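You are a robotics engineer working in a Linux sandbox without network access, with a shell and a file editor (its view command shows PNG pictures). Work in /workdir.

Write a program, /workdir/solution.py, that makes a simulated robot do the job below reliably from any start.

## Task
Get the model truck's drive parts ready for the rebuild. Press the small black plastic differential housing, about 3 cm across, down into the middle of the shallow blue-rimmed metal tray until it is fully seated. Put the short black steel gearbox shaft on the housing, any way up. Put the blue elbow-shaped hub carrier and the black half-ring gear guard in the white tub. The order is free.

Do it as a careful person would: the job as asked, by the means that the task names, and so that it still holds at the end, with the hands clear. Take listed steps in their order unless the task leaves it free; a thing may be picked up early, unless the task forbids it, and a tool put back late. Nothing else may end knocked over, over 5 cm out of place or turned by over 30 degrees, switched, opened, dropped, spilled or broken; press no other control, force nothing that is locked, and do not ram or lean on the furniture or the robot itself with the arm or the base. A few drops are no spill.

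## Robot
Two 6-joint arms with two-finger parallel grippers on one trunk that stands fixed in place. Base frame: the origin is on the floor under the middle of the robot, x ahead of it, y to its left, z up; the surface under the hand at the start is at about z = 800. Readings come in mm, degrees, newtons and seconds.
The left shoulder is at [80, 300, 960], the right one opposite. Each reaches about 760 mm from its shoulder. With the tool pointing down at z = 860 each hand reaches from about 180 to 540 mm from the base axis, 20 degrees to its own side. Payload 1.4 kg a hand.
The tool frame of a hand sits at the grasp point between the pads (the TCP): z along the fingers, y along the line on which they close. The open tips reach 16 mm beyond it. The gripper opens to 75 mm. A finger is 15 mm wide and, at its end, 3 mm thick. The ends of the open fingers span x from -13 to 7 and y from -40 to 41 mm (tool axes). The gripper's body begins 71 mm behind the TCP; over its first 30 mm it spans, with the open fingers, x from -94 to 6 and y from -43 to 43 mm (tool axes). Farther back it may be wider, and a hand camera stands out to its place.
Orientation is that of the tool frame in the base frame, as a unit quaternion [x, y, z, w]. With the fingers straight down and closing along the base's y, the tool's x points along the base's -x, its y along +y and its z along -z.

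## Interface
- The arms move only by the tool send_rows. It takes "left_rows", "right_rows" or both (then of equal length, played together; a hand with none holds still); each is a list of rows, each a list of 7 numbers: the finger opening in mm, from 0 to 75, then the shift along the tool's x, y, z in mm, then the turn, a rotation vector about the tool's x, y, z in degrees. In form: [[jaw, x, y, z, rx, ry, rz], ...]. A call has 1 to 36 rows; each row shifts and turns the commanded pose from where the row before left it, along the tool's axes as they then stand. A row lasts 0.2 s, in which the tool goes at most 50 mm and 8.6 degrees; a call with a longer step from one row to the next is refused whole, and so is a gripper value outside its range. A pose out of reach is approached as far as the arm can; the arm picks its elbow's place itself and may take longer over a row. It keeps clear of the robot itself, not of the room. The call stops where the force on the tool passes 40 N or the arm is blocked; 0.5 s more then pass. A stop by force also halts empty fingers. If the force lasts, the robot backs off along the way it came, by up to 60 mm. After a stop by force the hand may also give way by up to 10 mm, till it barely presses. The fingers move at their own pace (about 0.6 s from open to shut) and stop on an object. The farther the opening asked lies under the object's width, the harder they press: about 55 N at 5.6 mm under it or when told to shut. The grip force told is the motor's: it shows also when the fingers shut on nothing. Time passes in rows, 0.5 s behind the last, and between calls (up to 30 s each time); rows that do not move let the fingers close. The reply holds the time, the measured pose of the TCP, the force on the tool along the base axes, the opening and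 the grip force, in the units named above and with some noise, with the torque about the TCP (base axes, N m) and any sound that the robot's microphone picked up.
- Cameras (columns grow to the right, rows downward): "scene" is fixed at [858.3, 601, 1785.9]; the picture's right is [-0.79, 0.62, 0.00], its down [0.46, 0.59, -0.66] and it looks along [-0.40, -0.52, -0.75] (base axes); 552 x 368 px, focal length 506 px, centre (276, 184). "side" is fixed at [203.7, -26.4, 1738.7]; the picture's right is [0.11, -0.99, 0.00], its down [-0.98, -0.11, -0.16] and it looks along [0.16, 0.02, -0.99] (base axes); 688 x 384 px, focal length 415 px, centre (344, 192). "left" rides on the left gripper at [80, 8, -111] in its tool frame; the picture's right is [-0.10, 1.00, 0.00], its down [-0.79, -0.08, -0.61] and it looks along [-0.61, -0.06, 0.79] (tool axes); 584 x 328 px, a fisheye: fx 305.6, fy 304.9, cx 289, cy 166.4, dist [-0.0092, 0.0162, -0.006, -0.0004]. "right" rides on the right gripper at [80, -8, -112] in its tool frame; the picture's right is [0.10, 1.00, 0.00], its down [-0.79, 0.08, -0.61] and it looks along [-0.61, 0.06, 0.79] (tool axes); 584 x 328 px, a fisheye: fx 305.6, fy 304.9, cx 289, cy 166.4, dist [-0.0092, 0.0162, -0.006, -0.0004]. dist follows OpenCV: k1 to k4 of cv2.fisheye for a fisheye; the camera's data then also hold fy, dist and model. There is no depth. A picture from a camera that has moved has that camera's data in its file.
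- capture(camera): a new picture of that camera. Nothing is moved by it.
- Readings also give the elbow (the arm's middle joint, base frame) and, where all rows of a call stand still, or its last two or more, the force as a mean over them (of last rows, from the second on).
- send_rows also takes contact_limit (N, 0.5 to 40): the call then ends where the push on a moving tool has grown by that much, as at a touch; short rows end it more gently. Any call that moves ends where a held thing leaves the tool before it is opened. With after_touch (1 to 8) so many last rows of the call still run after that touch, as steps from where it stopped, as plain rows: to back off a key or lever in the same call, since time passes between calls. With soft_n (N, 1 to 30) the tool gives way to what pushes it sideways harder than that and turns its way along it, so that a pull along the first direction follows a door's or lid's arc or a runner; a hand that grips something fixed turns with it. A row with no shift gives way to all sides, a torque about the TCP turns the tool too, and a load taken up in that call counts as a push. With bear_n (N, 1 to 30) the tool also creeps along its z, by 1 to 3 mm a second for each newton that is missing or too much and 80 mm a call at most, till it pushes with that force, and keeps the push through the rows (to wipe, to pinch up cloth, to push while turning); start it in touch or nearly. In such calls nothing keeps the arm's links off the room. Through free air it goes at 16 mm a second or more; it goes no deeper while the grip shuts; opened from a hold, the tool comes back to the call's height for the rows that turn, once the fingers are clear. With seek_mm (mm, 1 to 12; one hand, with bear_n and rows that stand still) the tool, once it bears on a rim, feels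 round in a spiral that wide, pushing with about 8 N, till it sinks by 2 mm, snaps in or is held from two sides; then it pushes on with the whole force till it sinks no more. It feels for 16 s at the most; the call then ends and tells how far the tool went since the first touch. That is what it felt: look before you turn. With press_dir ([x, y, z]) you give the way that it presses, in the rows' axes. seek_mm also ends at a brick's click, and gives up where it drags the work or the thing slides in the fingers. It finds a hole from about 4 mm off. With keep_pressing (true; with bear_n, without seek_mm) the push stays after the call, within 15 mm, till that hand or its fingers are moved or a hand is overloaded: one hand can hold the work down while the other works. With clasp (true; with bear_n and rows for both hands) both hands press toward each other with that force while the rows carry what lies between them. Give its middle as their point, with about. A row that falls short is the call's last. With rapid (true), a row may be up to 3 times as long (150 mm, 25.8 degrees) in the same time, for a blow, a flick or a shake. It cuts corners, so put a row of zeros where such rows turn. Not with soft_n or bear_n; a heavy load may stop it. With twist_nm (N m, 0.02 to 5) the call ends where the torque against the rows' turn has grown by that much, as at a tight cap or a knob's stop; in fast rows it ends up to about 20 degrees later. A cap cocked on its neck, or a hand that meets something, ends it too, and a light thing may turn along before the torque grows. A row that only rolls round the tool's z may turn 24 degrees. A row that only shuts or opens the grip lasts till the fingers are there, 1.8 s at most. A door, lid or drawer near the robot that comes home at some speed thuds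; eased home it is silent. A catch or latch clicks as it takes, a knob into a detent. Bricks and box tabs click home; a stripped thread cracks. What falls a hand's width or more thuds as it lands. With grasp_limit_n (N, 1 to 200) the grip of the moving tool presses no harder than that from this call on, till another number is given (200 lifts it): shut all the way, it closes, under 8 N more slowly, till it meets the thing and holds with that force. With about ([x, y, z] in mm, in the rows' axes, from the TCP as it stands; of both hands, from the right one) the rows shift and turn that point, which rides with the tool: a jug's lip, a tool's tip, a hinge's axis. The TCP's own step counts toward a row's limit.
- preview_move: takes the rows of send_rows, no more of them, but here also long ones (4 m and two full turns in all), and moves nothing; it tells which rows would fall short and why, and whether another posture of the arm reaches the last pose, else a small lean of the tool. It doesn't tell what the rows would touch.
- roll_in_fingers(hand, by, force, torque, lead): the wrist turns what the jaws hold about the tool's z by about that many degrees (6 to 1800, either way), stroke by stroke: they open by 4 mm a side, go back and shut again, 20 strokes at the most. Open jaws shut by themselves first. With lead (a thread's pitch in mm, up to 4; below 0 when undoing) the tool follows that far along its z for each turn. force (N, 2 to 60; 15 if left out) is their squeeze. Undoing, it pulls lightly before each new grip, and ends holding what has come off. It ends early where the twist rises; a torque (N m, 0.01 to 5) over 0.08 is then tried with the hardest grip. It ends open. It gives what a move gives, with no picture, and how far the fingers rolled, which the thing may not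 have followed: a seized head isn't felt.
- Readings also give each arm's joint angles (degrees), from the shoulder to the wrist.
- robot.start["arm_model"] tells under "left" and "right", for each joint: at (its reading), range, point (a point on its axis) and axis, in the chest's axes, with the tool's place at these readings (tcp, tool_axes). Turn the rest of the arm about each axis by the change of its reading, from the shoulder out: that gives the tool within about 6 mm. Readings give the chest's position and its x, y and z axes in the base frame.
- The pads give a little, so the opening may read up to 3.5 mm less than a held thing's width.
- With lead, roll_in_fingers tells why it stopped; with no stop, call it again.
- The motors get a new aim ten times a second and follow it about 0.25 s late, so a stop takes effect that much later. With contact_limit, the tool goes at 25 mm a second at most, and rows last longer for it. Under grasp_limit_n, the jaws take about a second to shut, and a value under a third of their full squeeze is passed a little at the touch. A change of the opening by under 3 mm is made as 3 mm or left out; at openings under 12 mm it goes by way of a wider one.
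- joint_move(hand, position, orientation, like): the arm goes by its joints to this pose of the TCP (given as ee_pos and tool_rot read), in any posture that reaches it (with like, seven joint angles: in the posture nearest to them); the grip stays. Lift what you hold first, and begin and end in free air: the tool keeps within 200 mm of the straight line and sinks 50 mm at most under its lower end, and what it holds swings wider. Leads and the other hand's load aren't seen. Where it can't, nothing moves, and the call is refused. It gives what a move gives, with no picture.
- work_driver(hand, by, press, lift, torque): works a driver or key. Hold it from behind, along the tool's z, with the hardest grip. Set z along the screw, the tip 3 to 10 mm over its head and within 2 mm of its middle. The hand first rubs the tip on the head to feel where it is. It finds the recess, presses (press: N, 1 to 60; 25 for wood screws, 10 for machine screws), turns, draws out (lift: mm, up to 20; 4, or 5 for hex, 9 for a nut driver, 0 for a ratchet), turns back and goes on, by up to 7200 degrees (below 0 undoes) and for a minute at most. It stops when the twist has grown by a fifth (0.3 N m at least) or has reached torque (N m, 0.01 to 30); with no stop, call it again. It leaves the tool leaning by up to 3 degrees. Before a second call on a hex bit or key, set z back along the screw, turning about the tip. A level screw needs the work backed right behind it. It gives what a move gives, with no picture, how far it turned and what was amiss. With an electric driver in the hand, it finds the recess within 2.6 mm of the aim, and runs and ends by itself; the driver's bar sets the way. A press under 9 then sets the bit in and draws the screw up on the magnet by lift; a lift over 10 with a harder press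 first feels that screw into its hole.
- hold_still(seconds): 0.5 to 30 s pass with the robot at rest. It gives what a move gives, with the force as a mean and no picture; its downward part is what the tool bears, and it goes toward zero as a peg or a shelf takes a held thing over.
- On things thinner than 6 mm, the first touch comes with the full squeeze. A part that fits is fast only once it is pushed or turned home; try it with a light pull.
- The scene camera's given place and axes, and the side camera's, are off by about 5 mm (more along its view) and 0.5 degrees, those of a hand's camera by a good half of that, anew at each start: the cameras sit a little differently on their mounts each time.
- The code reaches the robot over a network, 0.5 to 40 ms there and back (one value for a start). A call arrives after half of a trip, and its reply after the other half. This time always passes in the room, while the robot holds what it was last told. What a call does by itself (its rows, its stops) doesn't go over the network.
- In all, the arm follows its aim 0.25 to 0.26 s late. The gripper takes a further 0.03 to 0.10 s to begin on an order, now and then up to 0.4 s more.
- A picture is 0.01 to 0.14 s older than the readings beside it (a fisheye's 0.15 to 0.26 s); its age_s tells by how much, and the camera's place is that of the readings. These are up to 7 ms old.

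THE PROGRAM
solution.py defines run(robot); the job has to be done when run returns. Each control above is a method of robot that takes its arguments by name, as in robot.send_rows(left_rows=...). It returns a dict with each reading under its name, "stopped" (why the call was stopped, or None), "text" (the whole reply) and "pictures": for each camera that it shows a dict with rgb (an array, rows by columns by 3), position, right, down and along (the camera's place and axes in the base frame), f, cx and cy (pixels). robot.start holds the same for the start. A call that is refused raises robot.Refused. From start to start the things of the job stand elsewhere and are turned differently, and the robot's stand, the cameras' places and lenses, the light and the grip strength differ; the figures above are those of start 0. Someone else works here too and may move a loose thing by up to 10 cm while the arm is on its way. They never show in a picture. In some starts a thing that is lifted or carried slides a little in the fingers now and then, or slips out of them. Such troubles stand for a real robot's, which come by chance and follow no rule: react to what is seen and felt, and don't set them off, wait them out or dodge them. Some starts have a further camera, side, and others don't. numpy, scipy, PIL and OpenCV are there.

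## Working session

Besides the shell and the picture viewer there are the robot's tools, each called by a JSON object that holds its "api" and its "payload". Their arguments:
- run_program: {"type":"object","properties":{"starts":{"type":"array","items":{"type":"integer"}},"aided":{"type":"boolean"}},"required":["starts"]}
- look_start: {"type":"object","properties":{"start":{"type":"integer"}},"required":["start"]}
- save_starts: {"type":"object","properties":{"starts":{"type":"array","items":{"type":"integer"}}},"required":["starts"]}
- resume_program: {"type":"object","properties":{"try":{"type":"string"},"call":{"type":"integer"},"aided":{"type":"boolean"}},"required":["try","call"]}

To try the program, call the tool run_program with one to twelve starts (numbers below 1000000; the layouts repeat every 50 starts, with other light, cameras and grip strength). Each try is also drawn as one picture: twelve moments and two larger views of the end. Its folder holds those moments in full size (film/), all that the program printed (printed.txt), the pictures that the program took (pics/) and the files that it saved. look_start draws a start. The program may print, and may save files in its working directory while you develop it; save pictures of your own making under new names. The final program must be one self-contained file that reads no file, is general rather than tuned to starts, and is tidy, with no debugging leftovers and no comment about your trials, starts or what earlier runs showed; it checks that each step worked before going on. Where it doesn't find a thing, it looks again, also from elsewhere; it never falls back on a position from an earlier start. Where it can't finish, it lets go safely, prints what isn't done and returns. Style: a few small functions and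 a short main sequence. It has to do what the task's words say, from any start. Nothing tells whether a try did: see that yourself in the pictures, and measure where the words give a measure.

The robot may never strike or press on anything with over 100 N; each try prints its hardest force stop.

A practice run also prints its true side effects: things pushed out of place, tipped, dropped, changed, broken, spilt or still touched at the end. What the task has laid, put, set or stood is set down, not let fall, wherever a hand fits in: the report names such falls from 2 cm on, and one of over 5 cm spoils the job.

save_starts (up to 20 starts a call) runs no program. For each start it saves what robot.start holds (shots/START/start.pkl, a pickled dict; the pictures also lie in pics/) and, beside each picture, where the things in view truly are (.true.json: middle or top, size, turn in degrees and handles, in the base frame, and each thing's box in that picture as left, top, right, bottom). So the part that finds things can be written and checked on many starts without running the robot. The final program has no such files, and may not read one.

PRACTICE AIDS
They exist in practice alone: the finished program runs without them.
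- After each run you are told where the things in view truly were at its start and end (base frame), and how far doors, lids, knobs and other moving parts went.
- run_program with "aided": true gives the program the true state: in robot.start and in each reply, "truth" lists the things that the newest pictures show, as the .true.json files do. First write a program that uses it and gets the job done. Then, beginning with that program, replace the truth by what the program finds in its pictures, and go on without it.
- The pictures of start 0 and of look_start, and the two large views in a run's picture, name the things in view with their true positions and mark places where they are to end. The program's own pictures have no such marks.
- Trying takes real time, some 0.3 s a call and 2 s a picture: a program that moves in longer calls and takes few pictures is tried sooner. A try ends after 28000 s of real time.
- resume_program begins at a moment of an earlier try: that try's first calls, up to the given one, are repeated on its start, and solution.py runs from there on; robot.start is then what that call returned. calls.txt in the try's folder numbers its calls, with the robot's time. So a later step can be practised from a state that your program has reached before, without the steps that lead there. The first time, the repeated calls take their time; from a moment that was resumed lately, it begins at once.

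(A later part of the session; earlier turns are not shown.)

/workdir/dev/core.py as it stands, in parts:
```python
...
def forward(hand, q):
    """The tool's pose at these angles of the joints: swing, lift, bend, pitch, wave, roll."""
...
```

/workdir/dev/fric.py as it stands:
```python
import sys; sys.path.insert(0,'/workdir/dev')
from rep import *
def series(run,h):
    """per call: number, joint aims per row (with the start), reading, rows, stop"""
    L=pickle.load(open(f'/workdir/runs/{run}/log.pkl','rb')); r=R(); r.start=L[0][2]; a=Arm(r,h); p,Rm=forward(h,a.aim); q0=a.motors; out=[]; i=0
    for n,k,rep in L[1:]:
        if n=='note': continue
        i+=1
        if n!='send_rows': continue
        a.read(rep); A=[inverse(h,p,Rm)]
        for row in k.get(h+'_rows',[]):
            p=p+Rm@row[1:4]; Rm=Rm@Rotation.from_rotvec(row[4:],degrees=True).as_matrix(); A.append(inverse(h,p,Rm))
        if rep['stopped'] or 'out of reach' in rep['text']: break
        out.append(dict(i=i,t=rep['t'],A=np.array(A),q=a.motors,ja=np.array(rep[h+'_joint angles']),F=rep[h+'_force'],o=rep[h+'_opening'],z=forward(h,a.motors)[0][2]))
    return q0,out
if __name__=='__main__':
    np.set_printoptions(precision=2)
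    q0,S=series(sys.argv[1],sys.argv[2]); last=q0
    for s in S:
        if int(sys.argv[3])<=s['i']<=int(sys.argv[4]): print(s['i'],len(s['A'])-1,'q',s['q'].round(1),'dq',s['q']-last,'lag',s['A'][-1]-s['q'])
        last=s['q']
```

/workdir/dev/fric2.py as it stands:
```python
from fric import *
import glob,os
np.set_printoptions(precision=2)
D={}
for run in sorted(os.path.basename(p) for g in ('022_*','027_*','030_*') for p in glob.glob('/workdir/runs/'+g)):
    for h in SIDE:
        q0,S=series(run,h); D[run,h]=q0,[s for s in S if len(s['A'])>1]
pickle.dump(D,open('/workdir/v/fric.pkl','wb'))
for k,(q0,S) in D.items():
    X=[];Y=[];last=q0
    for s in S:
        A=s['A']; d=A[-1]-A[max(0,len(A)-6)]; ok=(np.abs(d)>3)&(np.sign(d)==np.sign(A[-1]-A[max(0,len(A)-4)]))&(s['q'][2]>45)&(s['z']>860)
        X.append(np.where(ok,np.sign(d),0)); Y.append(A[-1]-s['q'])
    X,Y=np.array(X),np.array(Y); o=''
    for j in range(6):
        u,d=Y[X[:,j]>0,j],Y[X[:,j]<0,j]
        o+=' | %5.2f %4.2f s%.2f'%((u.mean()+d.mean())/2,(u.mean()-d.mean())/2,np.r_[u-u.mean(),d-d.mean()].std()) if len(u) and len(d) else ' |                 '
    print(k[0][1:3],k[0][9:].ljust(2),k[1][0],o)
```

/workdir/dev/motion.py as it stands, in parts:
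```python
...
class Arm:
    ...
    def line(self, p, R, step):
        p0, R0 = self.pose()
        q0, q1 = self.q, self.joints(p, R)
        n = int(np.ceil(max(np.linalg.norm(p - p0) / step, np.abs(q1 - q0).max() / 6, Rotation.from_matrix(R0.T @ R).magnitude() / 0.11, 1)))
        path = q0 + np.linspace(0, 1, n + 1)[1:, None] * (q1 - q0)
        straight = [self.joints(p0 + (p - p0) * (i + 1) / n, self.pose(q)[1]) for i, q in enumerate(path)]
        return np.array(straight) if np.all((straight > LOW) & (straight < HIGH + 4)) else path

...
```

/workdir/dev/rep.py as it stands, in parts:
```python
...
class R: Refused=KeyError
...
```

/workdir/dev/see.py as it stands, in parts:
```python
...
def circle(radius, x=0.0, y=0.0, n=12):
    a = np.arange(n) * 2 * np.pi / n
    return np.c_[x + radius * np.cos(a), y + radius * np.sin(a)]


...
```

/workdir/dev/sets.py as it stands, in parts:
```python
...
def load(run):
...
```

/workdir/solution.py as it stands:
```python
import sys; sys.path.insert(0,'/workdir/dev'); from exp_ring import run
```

```bash
cd /workdir/dev; cat > fric4.py <<'E'
from fric import *
np.set_printoptions(precision=2)
D=pickle.load(open('/workdir/v/fric.pkl','rb'))
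def tip(h,q): p,R=forward(h,q); return p+R@TIP
F=np.array([.19,.7,.45,.33,.28,.28])
def ev(gain,f=F,s=0,vel=0):
    E=[]
    for (run,h),(q0,S) in D.items():
        q=q0; b=np.zeros(6); last=q0
        for k in S:
            A=k['A']
            for a0,a in zip(A,A[1:]):
                if s==0: q=np.clip(q,a-b-f,a-b+f)
                else:
                    l=(a0-b-q); d=a-a0; sg=np.sign(d); l2=sg*f+(l-sg*f)*np.exp(-np.abs(d)/(s*f)); l=np.where(np.abs(d)>1e-4,l2,l); q=a-b-l
            e=q-k['q']; free=k['z']>822
            if free and len(A)<20 and np.abs(k['q']-last).max()<12: E.append(np.r_[k['q'][2],tip(h,q)-tip(h,k['q'])])
            if free: b=b+gain*e
            q=last=k['q']
    E=np.array(E); o=''
    for lo,hi in((18,35),(35,55),(55,200)):
        m=(E[:,0]>lo)&(E[:,0]<=hi); o+=f' | n{m.sum()} xy {np.percentile(np.hypot(*E[m,1:3].T),[50,90,98]).round(1)} z {np.percentile(np.abs(E[m,3]),[50,90,98]).round(1)}'
    return o
for g in (0,.3,.6,1): print(g,ev(g))
for m in (.8,1.15): print('f',m,ev(.5,F*m))
for s in (1,1.5,2,3): print('s',s,ev(.5,F,s))
E
timeout 550 python fric4.py
```

```text
0  | n297 xy [1.5 3.1 6. ] z [ 2.3  6.5 14. ] | n234 xy [ 1.4  3.9 11.5] z [ 1.9  7.7 20.5] | n437 xy [1.3 2.8 7.8] z [ 1.1  4.4 14.2]
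0.3  | n297 xy [1.3 3.3 5.7] z [ 2.   5.8 11.5] | n234 xy [1.1 2.8 6.3] z [ 1.5  5.3 14.1] | n437 xy [1.1 2.3 7.1] z [0.8 4.1 7.9]
0.6  | n297 xy [1.4 3.4 6.3] z [ 1.9  5.8 13. ] | n234 xy [1.1 2.8 9.7] z [ 1.3  4.7 12.6] | n437 xy [1.  2.2 4.9] z [0.8 3.2 6.5]
1  | n297 xy [1.5 3.7 6.9] z [ 2.   6.7 13.8] | n234 xy [ 1.1  2.6 13. ] z [ 1.3  4.5 21.3] | n437 xy [1.  2.5 4.2] z [0.8 2.9 6. ]
f 0.8  | n297 xy [1.4 3.2 6.1] z [ 2.2  5.9 12.7] | n234 xy [1.1 2.9 9.2] z [ 1.7  5.8 12.4] | n437 xy [1.  2.4 5.5] z [1.1 4.  7.1]
f 1.15  | n297 xy [1.4 3.3 6.2] z [ 1.9  6.  13.7] | n234 xy [1.2 3.  7.1] z [ 1.3  4.7 10.8] | n437 xy [1.1 2.6 4.7] z [0.9 3.5 6.3]
s 1  | n297 xy [1.3 3.3 5.9] z [ 1.9  5.9 13.1] | n234 xy [1.  2.7 8.2] z [ 1.5  4.6 11.5] | n437 xy [1.  2.3 4.6] z [0.8 3.2 6.2]
s 1.5  | n297 xy [1.2 3.1 6.5] z [ 1.9  5.8 13.2] | n234 xy [0.9 2.6 8.3] z [ 1.4  4.8 12. ] | n437 xy [0.9 2.2 4.1] z [0.8 3.2 6. ]
s 2  | n297 xy [1.2 3.  6.5] z [ 1.8  6.1 13.4] | n234 xy [0.9 2.6 8.9] z [ 1.6  5.6 12.1] | n437 xy [0.9 2.3 4.2] z [0.9 3.4 6.8]
s 3  | n297 xy [1.3 3.  6.7] z [ 1.9  7.3 14.2] | n234 xy [1.  2.6 9.3] z [ 1.6  7.  14. ] | n437 xy [1.  2.3 4.4] z [1.  3.9 7.6]
```

```bash
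cd /workdir/dev; cat > fric5.py <<'E'
from fric import *
np.set_printoptions(precision=2)
D=pickle.load(open('/workdir/v/fric.pkl','rb'))
def tip(h,q): p,R=forward(h,q); return p+R@TIP
E=[]
for (run,h),(q0,S) in D.items():
    for a,k in zip(S,S[1:]):
        if np.ptp(k['A'],axis=0).max()<1e-3 and k['i']-a['i']<3:
            d=tip(h,k['q'])-tip(h,a['q']); E.append((np.linalg.norm(d),run,h,k['i'],k['z'],k['q'][2],(a['A'][-1]-a['q'])[1:4],(k['q']-a['q'])[1:4],d,len(a['A']),np.abs(a['A'][-1]-a['A'][-2]).max(),a['o'],k['o']))
E.sort(key=lambda e:-e[0]); print(len(E),np.percentile([e[0] for e in E],[25,50,75,90]))
for e in E[:22]: print(e[1][1:],e[2][0],e[3],'z%.0f b%.0f'%e[4:6],'lag',e[6],'dq',e[7],'d',e[8].round(1),'n%d v%.1f'%e[9:11],e[11:])
E
python fric5.py
```

```text
148 [0.62 1.15 2.01 2.88]
30_start9 l 154 z843 b32 lag [-1.13 -1.69  0.77] dq [-0.13 -1.41  0.81] d [ 2.6 -0.8  6.2] n8 v0.1 (31.1, 13.3)
22_start0 r 74 z843 b26 lag [ 0.21 -1.15  0.78] dq [ 0.25 -0.7   0.7 ] d [0.7 0.3 5.8] n2 v0.2 (17.7, 5.9)
27_start1 r 79 z827 b93 lag [-2.36  0.2   0.06] dq [-0.74 -0.21  0.33] d [ 0.8 -3.6 -4.4] n8 v0.1 (19.7, 3.0)
30_start10 l 217 z917 b20 lag [ 0.52  1.94 -0.87] dq [ 0.28  1.7  -0.91] d [-1.9 -0.3 -5. ] n16 v0.0 (16.4, 74.9)
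27_start0 r 94 z826 b89 lag [-2.42  0.63 -1.54] dq [-0.7   0.23 -1.12] d [ 0.9  1.8 -4.8] n7 v0.1 (19.8, 5.9)
27_start0 l 59 z825 b60 lag [-0.92  0.42 -0.51] dq [-0.13  0.75 -0.73] d [-1.3  0.9 -4.3] n18 v0.1 (19.5, 5.9)
30_start9 r 58 z829 b45 lag [-1.11 -0.3   0.17] dq [-0.54 -0.05 -0.23] d [-0.4  0.5 -4.5] n13 v0.1 (20.3, 4.5)
22_start0 r 127 z844 b34 lag [-1.03 -0.33  0.15] dq [-0.11  0.69 -0.45] d [-1.3 -0.6 -4.3] n2 v0.1 (25.4, 31.3)
30_start3 r 127 z924 b33 lag [ 0.97 -0.23  0.46] dq [ 0.22 -0.51  0.91] d [-1.9 -0.2  3.8] n9 v0.0 (31.7, 74.9)
22_start1 l 199 z814 b59 lag [-0.56  0.39  1.2 ] dq [-0.06 -0.13  1.  ] d [-4.1  0.3 -0.3] n2 v0.2 (30.4, 14.0)
30_start3 l 131 z924 b27 lag [-1.48 -1.96  1.43] dq [-0.15  0.36 -0.14] d [-0.2  1.  -3.4] n24 v0.0 (38.6, 74.6)
22_start4 l 218 z826 b37 lag [-1.42  1.53  0.51] dq [-0.32 -0.04  0.1 ] d [-0.9  0.5 -3.3] n6 v1.1 (13.7, 21.8)
30_start3 r 186 z819 b69 lag [-1.08 -0.35 -0.04] dq [-0.02 -0.03 -0.61] d [2.6 1.5 0.1] n18 v0.1 (8.9, 16.8)
30_start9 l 135 z835 b35 lag [-2.35 -1.69  1.92] dq [ 0.01  0.39 -0.03] d [-1.6  0.5 -2.4] n6 v1.2 (13.3, 22.0)
22_start4 r 148 z827 b90 lag [-3.43  0.49 -4.01] dq [-0.17 -0.15 -0.35] d [-0.3  2.9  0.1] n2 v0.3 (46.6, 30.4)
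30_start7 l 66 z823 b100 lag [-0.94  0.91 -1.39] dq [ 0.15  1.12 -1.53] d [-0.9  0.3 -2.7] n18 v0.1 (4.4, 12.4)
30_start10 l 161 z819 b47 lag [-2.05  0.84 -1.67] dq [-0.49 -0.33 -0.01] d [ 0.7  0.2 -2.6] n9 v0.7 (13.8, 22.9)
30_start6 r 125 z910 b53 lag [1.03 0.47 0.02] dq [ 0.56  1.01 -0.33] d [-2.2 -1.4 -0.4] n10 v0.0 (32.0, 75.0)
30_start4 l 171 z925 b39 lag [1.25 0.1  0.26] dq [ 0.35  0.13 -0.12] d [0.4 0.2 2.6] n11 v0.0 (16.5, 74.5)
30_start6 r 107 z813 b83 lag [-0.81  0.09 -0.52] dq [-0.15  0.4  -0.59] d [-1.2  0.9 -2.2] n16 v0.1 (39.2, 25.2)
30_start10 r 86 z836 b32 lag [-0.41  0.4  -0.49] dq [-0.07  0.5  -0.88] d [ 0.   1.5 -2.2] n8 v0.2 (20.0, 3.9)
22_start0 l 242 z820 b85 lag [-0.5   0.29  0.07] dq [0.05 0.15 0.37] d [-1.4  2.1 -0.6] n2 v0.3 (25.1, 8.7)
```

```bash
cd /workdir/dev; sed -i "s/F=rep\[h+'_force'\],/F=rep[h+'_force'],M=rep[h+'_ft_torque'],/" fric.py; python fric2.py >/dev/null; cat > fric6.py <<'E'
from fric import *
np.set_printoptions(precision=2)
D=pickle.load(open('/workdir/v/fric.pkl','rb'))
def held(h,q,F,M):
    p,R=forward(h,q+np.eye(7,6,-1)*.01); w=Rotation.from_matrix(R[1:]@R[0].T).as_rotvec()
    return -np.degrees(((p[1:]-p[0])@F+w@M*1000)/np.radians(.01)/STIFFNESS)
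X=[]
for (run,h),(q0,S) in D.items():
    if run[:3]=='022': continue
    for k in S:
        if k['z']>835: X.append(np.r_[k['q'][2],k['A'][-1]-k['q'],held(h,k['q'],np.array(k['F']),np.array(k['M']))])
X=np.array(X); im=np.full((600,1200,3),255,np.uint8)
for r,(lo,hi) in enumerate(((16,40),(40,200))):
  m=(X[:,0]>lo)&(X[:,0]<hi)
  for c,j in enumerate((0,1,2,3)):
    cv2.line(im,(c*300,r*300+300),(c*300+300,r*300),(200,200,200)); cv2.line(im,(c*300+150,0),(c*300+150,600),(200,200,200)); cv2.line(im,(0,r*300+150),(1200,r*300+150),(200,200,200))
    for x,y in X[m][:,[1+j,7+j]]: cv2.circle(im,(int(c*300+150+x*50),int(r*300+150-y*50)),1,(200,0,0),-1)
  print([round(np.corrcoef(X[m,1+j],X[m,7+j])[0,1],2) for j in range(6)],X[m,1:7].std(0),X[m,7:].std(0))
cv2.imwrite('/workdir/v/a.png',im)
E
python fric6.py
```

```text
[np.float64(0.38), np.float64(-0.19), np.float64(0.36), np.float64(-0.19), np.float64(0.09), np.float64(0.28)] [0.21 0.89 1.08 0.73 0.32 0.31] [0.27 0.74 1.14 8.2  0.7  0.79]
[np.float64(0.41), np.float64(0.02), np.float64(0.58), np.float64(-0.26), np.float64(-0.11), np.float64(0.37)] [0.24 0.71 0.65 0.5  0.32 0.33] [0.2  0.45 0.82 4.86 0.65 0.53]
```

View /workdir/v/a.png

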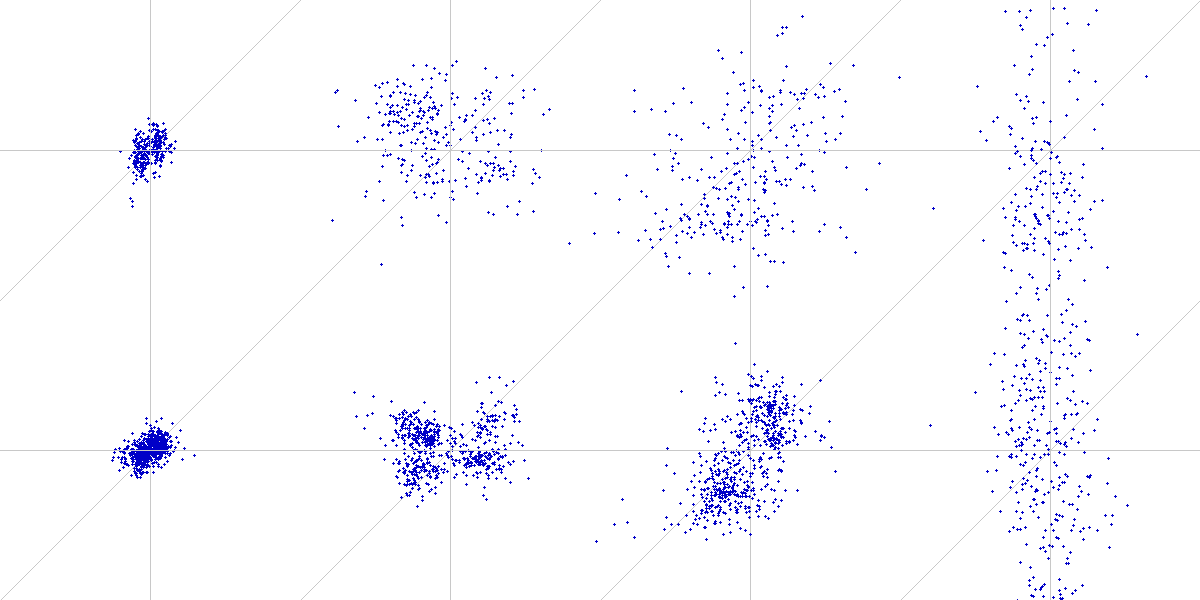

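```bash
cd /workdir && echo "import sys; sys.path.insert(0,'/workdir/dev'); from wrap import run" > solution.py && wc src/*.py && cat src/a_base.py src/b_arm.py
```

```text
  126   740  5330 src/a_base.py
  218  1366 10806 src/b_arm.py
  299  2083 16725 src/c_see.py
  129   895  6876 src/d_plan.py
  286  1388 11549 src/e_job.py
 1058  6472 51286 total
"""Seats the differential housing in the tray, lays the shaft on it and puts the hub carrier and gear guard in the tub.

Each arm first calibrates itself from the pictures of its hand camera. Things are found by fitting their outlines.
Lengths are in mm and angles in degrees. A thing's pose is (x, y, z of its foot, yaw); a hand's is (position, axes).
"""
from collections import Counter, namedtuple

import cv2
import numpy as np
from scipy.optimize import least_squares
from scipy.spatial import cKDTree
from scipy.spatial.transform import Rotation

TABLE = 800.0
X, Y, Z = range(3)
UP = np.array([0.0, 0.0, 1.0])


class Setback(Exception):
    """A step did not go as planned and has to be planned anew."""


# ---------------------------------------------------------------- shapes

def turn(axis, degrees):
    a, i, j = np.radians(degrees), (axis + 1) % 3, (axis + 2) % 3
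    R = np.zeros(np.shape(a) + (3, 3))
    R[..., axis, axis] = 1
    R[..., i, i] = R[..., j, j] = np.cos(a)
    R[..., j, i], R[..., i, j] = np.sin(a), -np.sin(a)
    return R


def apply(R, v):
    return (R @ np.asarray(v, float)[..., None])[..., 0]


def wrap(degrees):
    return (degrees + 180) % 360 - 180


def ramp(value, zero, one):
    return np.clip((value - zero) / (one - zero), 0, 1)


def grid(*axes):
    return np.stack(np.meshgrid(*axes, indexing='ij'), -1).reshape(-1, len(axes)).astype(float)


def arc(radius, x=0.0, y=0.0, angles=range(0, 360, 45)):
    return np.c_[x + radius * np.cos(np.radians(angles)), y + radius * np.sin(np.radians(angles))]


def prism(outline, low, high, taper=1.0):
    """Corners of an upright convex piece; taper scales its foot."""
    xy = np.reshape(outline, (-1, 2)).astype(float)
    return np.r_[np.c_[xy * taper, np.full(len(xy), low)], np.c_[xy, np.full(len(xy), high)]]


def rod(start, end, radius, y, z):
    return prism(arc(radius, y, z), start, end)[:, [2, 0, 1]]


def wall(line, high, thick, taper=1.0):
    return [prism(np.r_[arc(thick / 2, *a), arc(thick / 2, *b)][::2], 0, high, taper) for a, b in zip(line, line[1:])]


def placed(pieces, pose):
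    R = turn(Z, pose[3])
    return [piece @ R.T + pose[:3] for piece in pieces]


def compose(pose, local):
    """The poses that are given relative to another pose."""
    local = np.asarray(local, float)
    return np.concatenate([pose[..., :3] + apply(turn(Z, pose[..., 3]), local[..., :3]), pose[..., 3:] + local[..., 3:]], -1)


def relative(pose, origin):
    return np.concatenate([apply(turn(Z, -origin[..., 3]), pose[..., :3] - origin[..., :3]),
                           wrap(pose[..., 3:4] - origin[..., 3:4])], -1)


TRAY_RIM = np.reshape([-29.6, -28.3, 29.1, -15.4, 35.5, -8.5, 37.2, 16.6, 31, 22.3, -30.4, 23, -36.3, 16.9, -36.1, -23.6], (-1, 2))
TUB_RIM = arc(57, angles=range(0, 360, 15))
TRAY_FLOOR, TUB_FLOOR, TUB_FLOOR_RADIUS = 2.0, 4.0, 47.0
OUTLINES = {
    'tub': [prism(TUB_RIM, 66, 67)],
    'tray': [prism(TRAY_RIM, 0, 11.8, 0.91)],
    'carrier': [prism([-19.8, 8.9, 3.9, 9.2, 5.8, 17.1, -17.8, 17], 0, 18.9), rod(-3.5, 18.4, 7.4, -8.3, 8.3),
                prism([-15, 10.7, -15.5, -3.3, -6, -10.8, 7.4, -6.6, 1.5, 10.3], 0, 17.4), prism(arc(2.5, -6.8, -14.1), 10.4, 17.9)],
    'guard': wall(arc(19.6, 4.5, -5.7, np.linspace(-12, 209, 8)), 17, 2.6) + [
        prism([-24.3, -20.9, -20.3, 10.2, -11.4, 19.2, 1.4, 20.5, 4.3, -0.5], 0, 2.5),
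        prism([3.3, 19.9, 16.3, 11.6, 21.7, -8.2, -0.3, 1.1], 0, 8.4)],
    'housing': [np.array([(-11.9, -3.4, 0), (13, -4.4, 0), (7.7, 7.8, 0), (-9.7, 1.9, 0), (10.6, 9.1, 3.5), (0, -5.6, 3.9),
                          (-10.1, -5.1, 13.4), (15.9, -6.5, 12.4), (12.4, 5.3, 12.8), (-11.2, 4.6, 10.9)]),
                prism([-14.9, -3, -7.2, -3.2, 0.2, 7.2, -14, 5.3], 0, 6.2),
                prism(arc(1.7, -10.1, -8.5), 6.9, 11.4), prism(arc(1.7, 3.1, 6.5), 0, 12.1)],
    'shaft': [rod(-13.2, -3.6, 4.7, 0, 5), rod(-15.3, 16.1, 1.3, 0, 4.4), rod(9.6, 12.1, 2.5, 0, 8.2)],
}
SOLIDS = dict(OUTLINES, tub=wall(np.r_[TUB_RIM, TUB_RIM[:1]], 67, 3, 0.86),
              tray=wall(np.r_[TRAY_RIM, TRAY_RIM[:1]] * 0.96, 13, 3, 0.91))
SCREENS = dict(OUTLINES, tub=[prism(TUB_RIM, 0, 67, 0.86)], tray=[])
TRAY_MOUTH = [prism(TRAY_RIM * [0.9, 0.86] - [0, 0.3], 11.5, 12)]
RADIUS = {name: max(np.hypot(*piece[:, :2].T).max() for piece in pieces) for name, pieces in OUTLINES.items()}

# A finger's sections along the tool's z: how far back it reaches along x, and how thick it is.
FINGER = np.array([(-68, -82, 34), (-50, -72, 25), (-32, -41, 16), (-12, -24, 8), (4, -12, 4), (16, -1, 2)])
BOXES = np.array([[(-94, -45, -260), (1, 45, -61)], [(0, -16, -129), (74, 16, -113)], [(74, -24, -135), (106, 24, -102)]])
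TIP = np.array([2.5, 0.0, 13.0])


def hand_pieces(opening):
    """Both fingers and the gripper's body, in tool axes."""
    h = opening / 2
    return [np.array([(x, side * y, z) for z, back, thick in pair for x in (back, 6) for y in (h, h + thick)])
            for pair in zip(FINGER, FINGER[1:]) for side in (1, -1)] + [grid(*BOXES[0].T)]


def edge_points(pieces):
    """Points a few millimetres apart along the edges of the pieces."""
    points = [np.linspace(piece, np.roll(piece, 1, 0), 12).reshape(-1, 3) for piece in pieces]
    points = np.vstack(points)
    return points[np.unique((points / 5).round(), axis=0, return_index=True)[1]]


# ---------------------------------------------------------------- arms

SIDE = {'left': 1, 'right': -1}
LINKS, WRIST_TO_TCP = np.array([264.0, 252.3, 73.8]), np.array([44.0, 0.0, 166.5])
LOW, HIGH = np.array([-100, -20, 14, -68, -78, -112]), np.array([100, 150, 152, 98, 78, 112])
FRICTION = np.array([0.33, 0.6, 0.45, 0.4, 0.25, 0.3])
STIFFNESS = np.array([80, 80, 80, 10, 10, 10]) * 1000.0
HAND_WEIGHT_AT = np.array([-40.0, 0.0, -117.0])
FLEX, PLAY = np.array([0, 12, 3, 23, 0, 0]) * 1e-4, np.array([0, 0, 0, 0.12, 0.24, 0.14])
BACKLASH = np.array([0.14, 0, 0, 0, 0, 0])
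BODY_FRONT, BODY_TOP, SHUT = 205.0, 850.0, 1.0


def shoulder(hand):
    return np.array([60.0, 300.0 * SIDE[hand], 960.0])


def forward(hand, q):
    """The tool's pose at these angles of the joints: swing, lift, bend, pitch, wave, roll."""
    swing, lift, bend, pitch, wave, roll = np.moveaxis(q, -1, 0)
    slopes = np.radians(np.stack([lift, lift - bend, lift - bend - pitch], -1))
    wrist = np.stack([20 + np.cos(slopes) @ LINKS, 0 * swing, np.sin(slopes) @ LINKS], -1)
    R = turn(Z, swing) @ turn(Y, bend + pitch - lift) @ turn(Z, wave) @ turn(Y, 90) @ turn(Z, roll)
    return shoulder(hand) + apply(turn(Z, swing), wrist) + R @ WRIST_TO_TCP, R


def inverse(hand, p, R, least_bend=0):
    """The joint angles for a pose; out of reach, the arm points at it with its least bend."""
    w = p - R @ WRIST_TO_TCP - shoulder(hand)
    swing = np.arctan2(w[..., 1], w[..., 0])
    L = turn(Z, -np.degrees(swing)) @ R
    dip, (a, b, c) = np.arctan2(L[..., 2, 2], L[..., 0, 2]), LINKS
    r, z = np.hypot(w[..., 0], w[..., 1]) - 20 - c * np.cos(dip), w[..., 2] - c * np.sin(dip)
    bend = np.arccos(np.clip((r * r + z * z - a * a - b * b) / (2 * a * b), -1, np.cos(np.radians(least_bend))))
    lift = np.arctan2(z, r) + np.arctan2(b * np.sin(bend), a + b * np.cos(bend))
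    unrolled = L[..., 0, :] * np.sin(dip)[..., None] - L[..., 2, :] * np.cos(dip)[..., None]
    roll = np.arctan2(-unrolled[..., 1], unrolled[..., 0])
    return np.degrees(np.stack([swing, lift, bend, lift - bend - dip, np.arcsin(L[..., 1, 2]), roll], -1))


def levers(hand, q, point):
    """How far a point of the tool rises for a radian of each joint."""
    p, R = forward(hand, q[..., None, :] + np.eye(7, 6, -1) * 0.01)
    height = (p + R @ point)[..., 2]
    return (height[..., 1:] - height[..., :1]) / np.radians(0.01)


def sag(hand, q):
    """What the hand's weight adds to the joints' readings by flex and play."""
    lever = levers(hand, q, HAND_WEIGHT_AT)
    return -lever * FLEX - np.tanh(lever / 8) * PLAY


def pointing(stance):
    """The tool's pose for a stance: the fingertips' x, y and z, the heading, and the fingers' tilt towards it."""
    R = turn(Z, stance[..., 3]) @ turn(Y, 180 - stance[..., 4])
    return stance[..., :3] - R @ TIP, R


class Arm:
    """One arm: its calibrated kinematics, and moves that allow for the friction of its soft joints."""

    def __init__(self, robot, hand):
        self.robot, self.hand, self.jaw, self.load, self.q = robot, hand, 75.0, None, np.zeros(6)
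        self.read(robot.start)
        self.reset_aim()
        (p, R), picture = forward(hand, self.motors), robot.start['pictures'][hand]
        self.home, self.warmth = self.motors, wood_warmth(picture)
        self.mount = R.T @ (picture['position'] - p), R.T @ np.transpose([picture[key] for key in ('right', 'down', 'along')])
        self.correct(np.zeros(15))

    def correct(self, errors):
        """Takes on the errors of the joints' zeros, of the hand's place at home, and of the camera's turn and place."""
        self.errors, self.offset = errors, errors[:6]
        self.shift = errors[6:9] + forward(self.hand, self.home)[0] - self.bent(self.home)[0]
        self.lens = self.mount[0] + errors[12:]
        self.lens_axes = Rotation.from_rotvec(errors[9:12], degrees=True).as_matrix() @ self.mount[1]

    def read(self, reply):
        self.motors = inverse(self.hand, np.array(reply[self.hand + '_ee_pos']),
                              Rotation.from_quat(reply[self.hand + '_tool_rot']).as_matrix())
        self.q = np.clip(self.q, self.motors - BACKLASH, self.motors + BACKLASH)
        self.opening = reply[self.hand + '_opening']

    def reset_aim(self):
        self.aim, self.lag, self.shaken = self.motors, np.array([-FRICTION, FRICTION]), False

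    def recover(self):
        """After a stop, lifts a low hand into free air, where its aim can be known again."""
        if self.shaken:
            self.go(self.raised(self.stance(), np.clip(TABLE + 90 - self.stance()[2], 0, 50)), step=10, still=3)
            self.reset_aim()

    def bent(self, q):
        return forward(self.hand, q + self.offset + sag(self.hand, q + self.offset))

    def pose(self):
        p, R = self.bent(self.q)
        return p + self.shift, R

    def camera(self, q):
        p, R = self.bent(q)
        return p + self.shift + R @ self.lens, R @ self.lens_axes

    def stance(self):
        p, R = self.pose()
        heading = np.degrees(np.arctan2(-R[0, 1], R[1, 1]))
        forwards, _, up = turn(Z, -heading) @ R[:, 2]
        return np.r_[p + R @ TIP, heading, np.degrees(np.arctan2(forwards, -up))]

    def joints(self, stance):
        p, R = pointing(stance)
        q = inverse(self.hand, p - self.shift, R, LOW[2] - 2)
        return q - sag(self.hand, q) - self.offset

    def margin(self, stance, opening=75):
        """About how many degrees are left to a joint's limit, or till a finger or the camera meets the robot's body."""
        p, R = pointing(stance)
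        q = inverse(self.hand, p - self.shift, R) - self.offset
        p, R = forward(self.hand, q)
        corners = np.r_[grid([5, -12], [opening / 2, -opening / 2], [10]), grid([105], [-20, 20], [-100])]
        x, _, z = np.moveaxis(p[..., None] + R @ corners.T, -2, 0)
        return np.minimum(np.minimum(q - LOW, HIGH - q).min(-1), np.maximum(x - BODY_FRONT, z - BODY_TOP).min(-1) / 2)

    def raised(self, stance, height):
        """A stance above another, drawn in towards the shoulder where it would be out of reach."""
        above = stance + [0.0, 0, height, 0, 0]
        inward = shoulder(self.hand)[:2] - stance[..., :2]
        stretch = ramp(inverse(self.hand, *pointing(above - [*self.shift, 0, 0]))[..., 2:3], 30, 14)
        above[..., :2] += stretch * height ** 2 / 400 * inward / np.linalg.norm(inward, axis=-1, keepdims=True)
        return above

    def route(self, corners):
        """Stances along straight lines from here through the corners, turning the way that the wrist allows."""
        corners = np.vstack([self.stance(), corners])
        x, y = (corners[:, :2] - shoulder(self.hand)[:2]).T
        bearing = np.degrees(np.arctan2(y, x))
        corners[:, 3] = bearing + wrap(corners[:, 3] - bearing)
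        return np.vstack([np.linspace(a, b, int(np.abs((b - a) / [24, 24, 24, 4.5, 4.5]).max()) + 2)[1:]
                          for a, b in zip(corners, corners[1:])])

    def steps(self, path, step):
        """Joint angles along a path, in steps that a row allows."""
        steps = []
        for start, end in zip(path, path[1:]):
            p, R = forward(self.hand, np.linspace(start, end, 5))
            angle = np.degrees(Rotation.from_matrix(R[:-1].transpose(0, 2, 1) @ R[1:]).magnitude().max())
            count = np.ceil(4 * max(np.linalg.norm(np.diff(p, axis=0), axis=1).max() / step, angle / 7, 0.01))
            steps += list(np.linspace(start, end, int(count) + 1)[1:])
        return steps

    def send(self, aims, still=0, **options):
        p, R = forward(self.hand, np.array([self.aim, *self.steps([self.aim, *aims], 45)]))
        back = R[:-1].transpose(0, 2, 1)
        rows = np.c_[np.full(len(back), self.jaw), apply(back, np.diff(p, axis=0)),
                     Rotation.from_matrix(back @ R[1:]).as_rotvec(degrees=True)].tolist()
        rows += [[self.jaw, 0, 0, 0, 0, 0, 0]] * still
        for i in range(0, len(rows), 36):
            reply = self.robot.send_rows(**{self.hand + '_rows': rows[i:i + 36]}, **options)
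            stop = reply['stopped'] or 'out of reach' in reply['text'] and 'out of reach'
            if stop:
                break
        self.read(reply)
        self.aim = aims[-1]
        if stop:
            self.reset_aim()
            self.shaken = True
        if self.load and self.opening < SHUT:
            self.load, stop = None, f'the {self.load.name} has slipped out'
        if stop:
            raise Setback(f'{self.hand} arm: {stop}')

    def go(self, corners, step=40, still=0):
        """Passes through stances, aiming ahead of each joint by the lag that it last showed."""
        targets = np.clip(self.joints(self.route(corners)), LOW - 3, HIGH + 3)
        lag, last, way, aims = self.aim - self.q, self.q, np.zeros(6, int), []
        for q in self.steps([self.q, *targets], step):
            going = np.abs(q - last) > 0.06
            self.q = np.where(going & (np.sign(q - last) != way), last, self.q)
            way = np.where(going, np.sign(q - last), way).astype(int)
            lag = np.where(going, self.lag[(way > 0) * 1, range(6)], lag)
            last = np.where(going, q, last)
            aims.append(last + lag)
        self.send(aims, still)
        for j in np.flatnonzero(way):
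            self.lag[int(way[j] > 0), j] = np.clip(self.aim[j] - self.q[j], -2.5, 2.5)

    def land(self, stance, tolerance):
        """Comes down slowly on a stance, and lifts to try again if the fingertips end too far aside."""
        for tries_left in (3, 2, 1, 0):
            self.go(stance, step=0.6)
            x, y, z = (self.stance() - stance)[:3]
            TRACE('land', x, y, z)
            if np.hypot(x, y) > tolerance and tries_left:
                self.go(self.raised(stance, 9), step=1.5)
            elif z < tolerance:
                break

    def press(self, force):
        """Pushes straight down with the fingertips, as near to the force as the joints' springs allow, and eases off."""
        rest, bend = self.aim, -np.degrees(levers(self.hand, self.q + self.offset, TIP) * force / STIFFNESS)
        aims = rest + np.linspace(0, 1, 16)[:, None] * bend
        p = forward(self.hand, aims)[0]
        allowed = ((np.linalg.norm(p - p[0], axis=1) < 75) & (np.abs(aims - rest).max(1) < 14)
                   & (aims > LOW - 3).all(1) & (aims < HIGH + 3).all(1))
        aims = aims[:max(np.cumprod(allowed).sum(), 1)]
        self.send(aims, still=3)
        TRACE('pressed', self, force * (len(aims) - 1) / 15)
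        self.send(aims[::-1])

    def grip(self, jaw, **options):
        self.jaw = float(jaw)
        self.send([self.aim], still=2, **options)

    def look(self):
        return View(self, self.robot.capture(camera=self.hand)['pictures'][self.hand])
```

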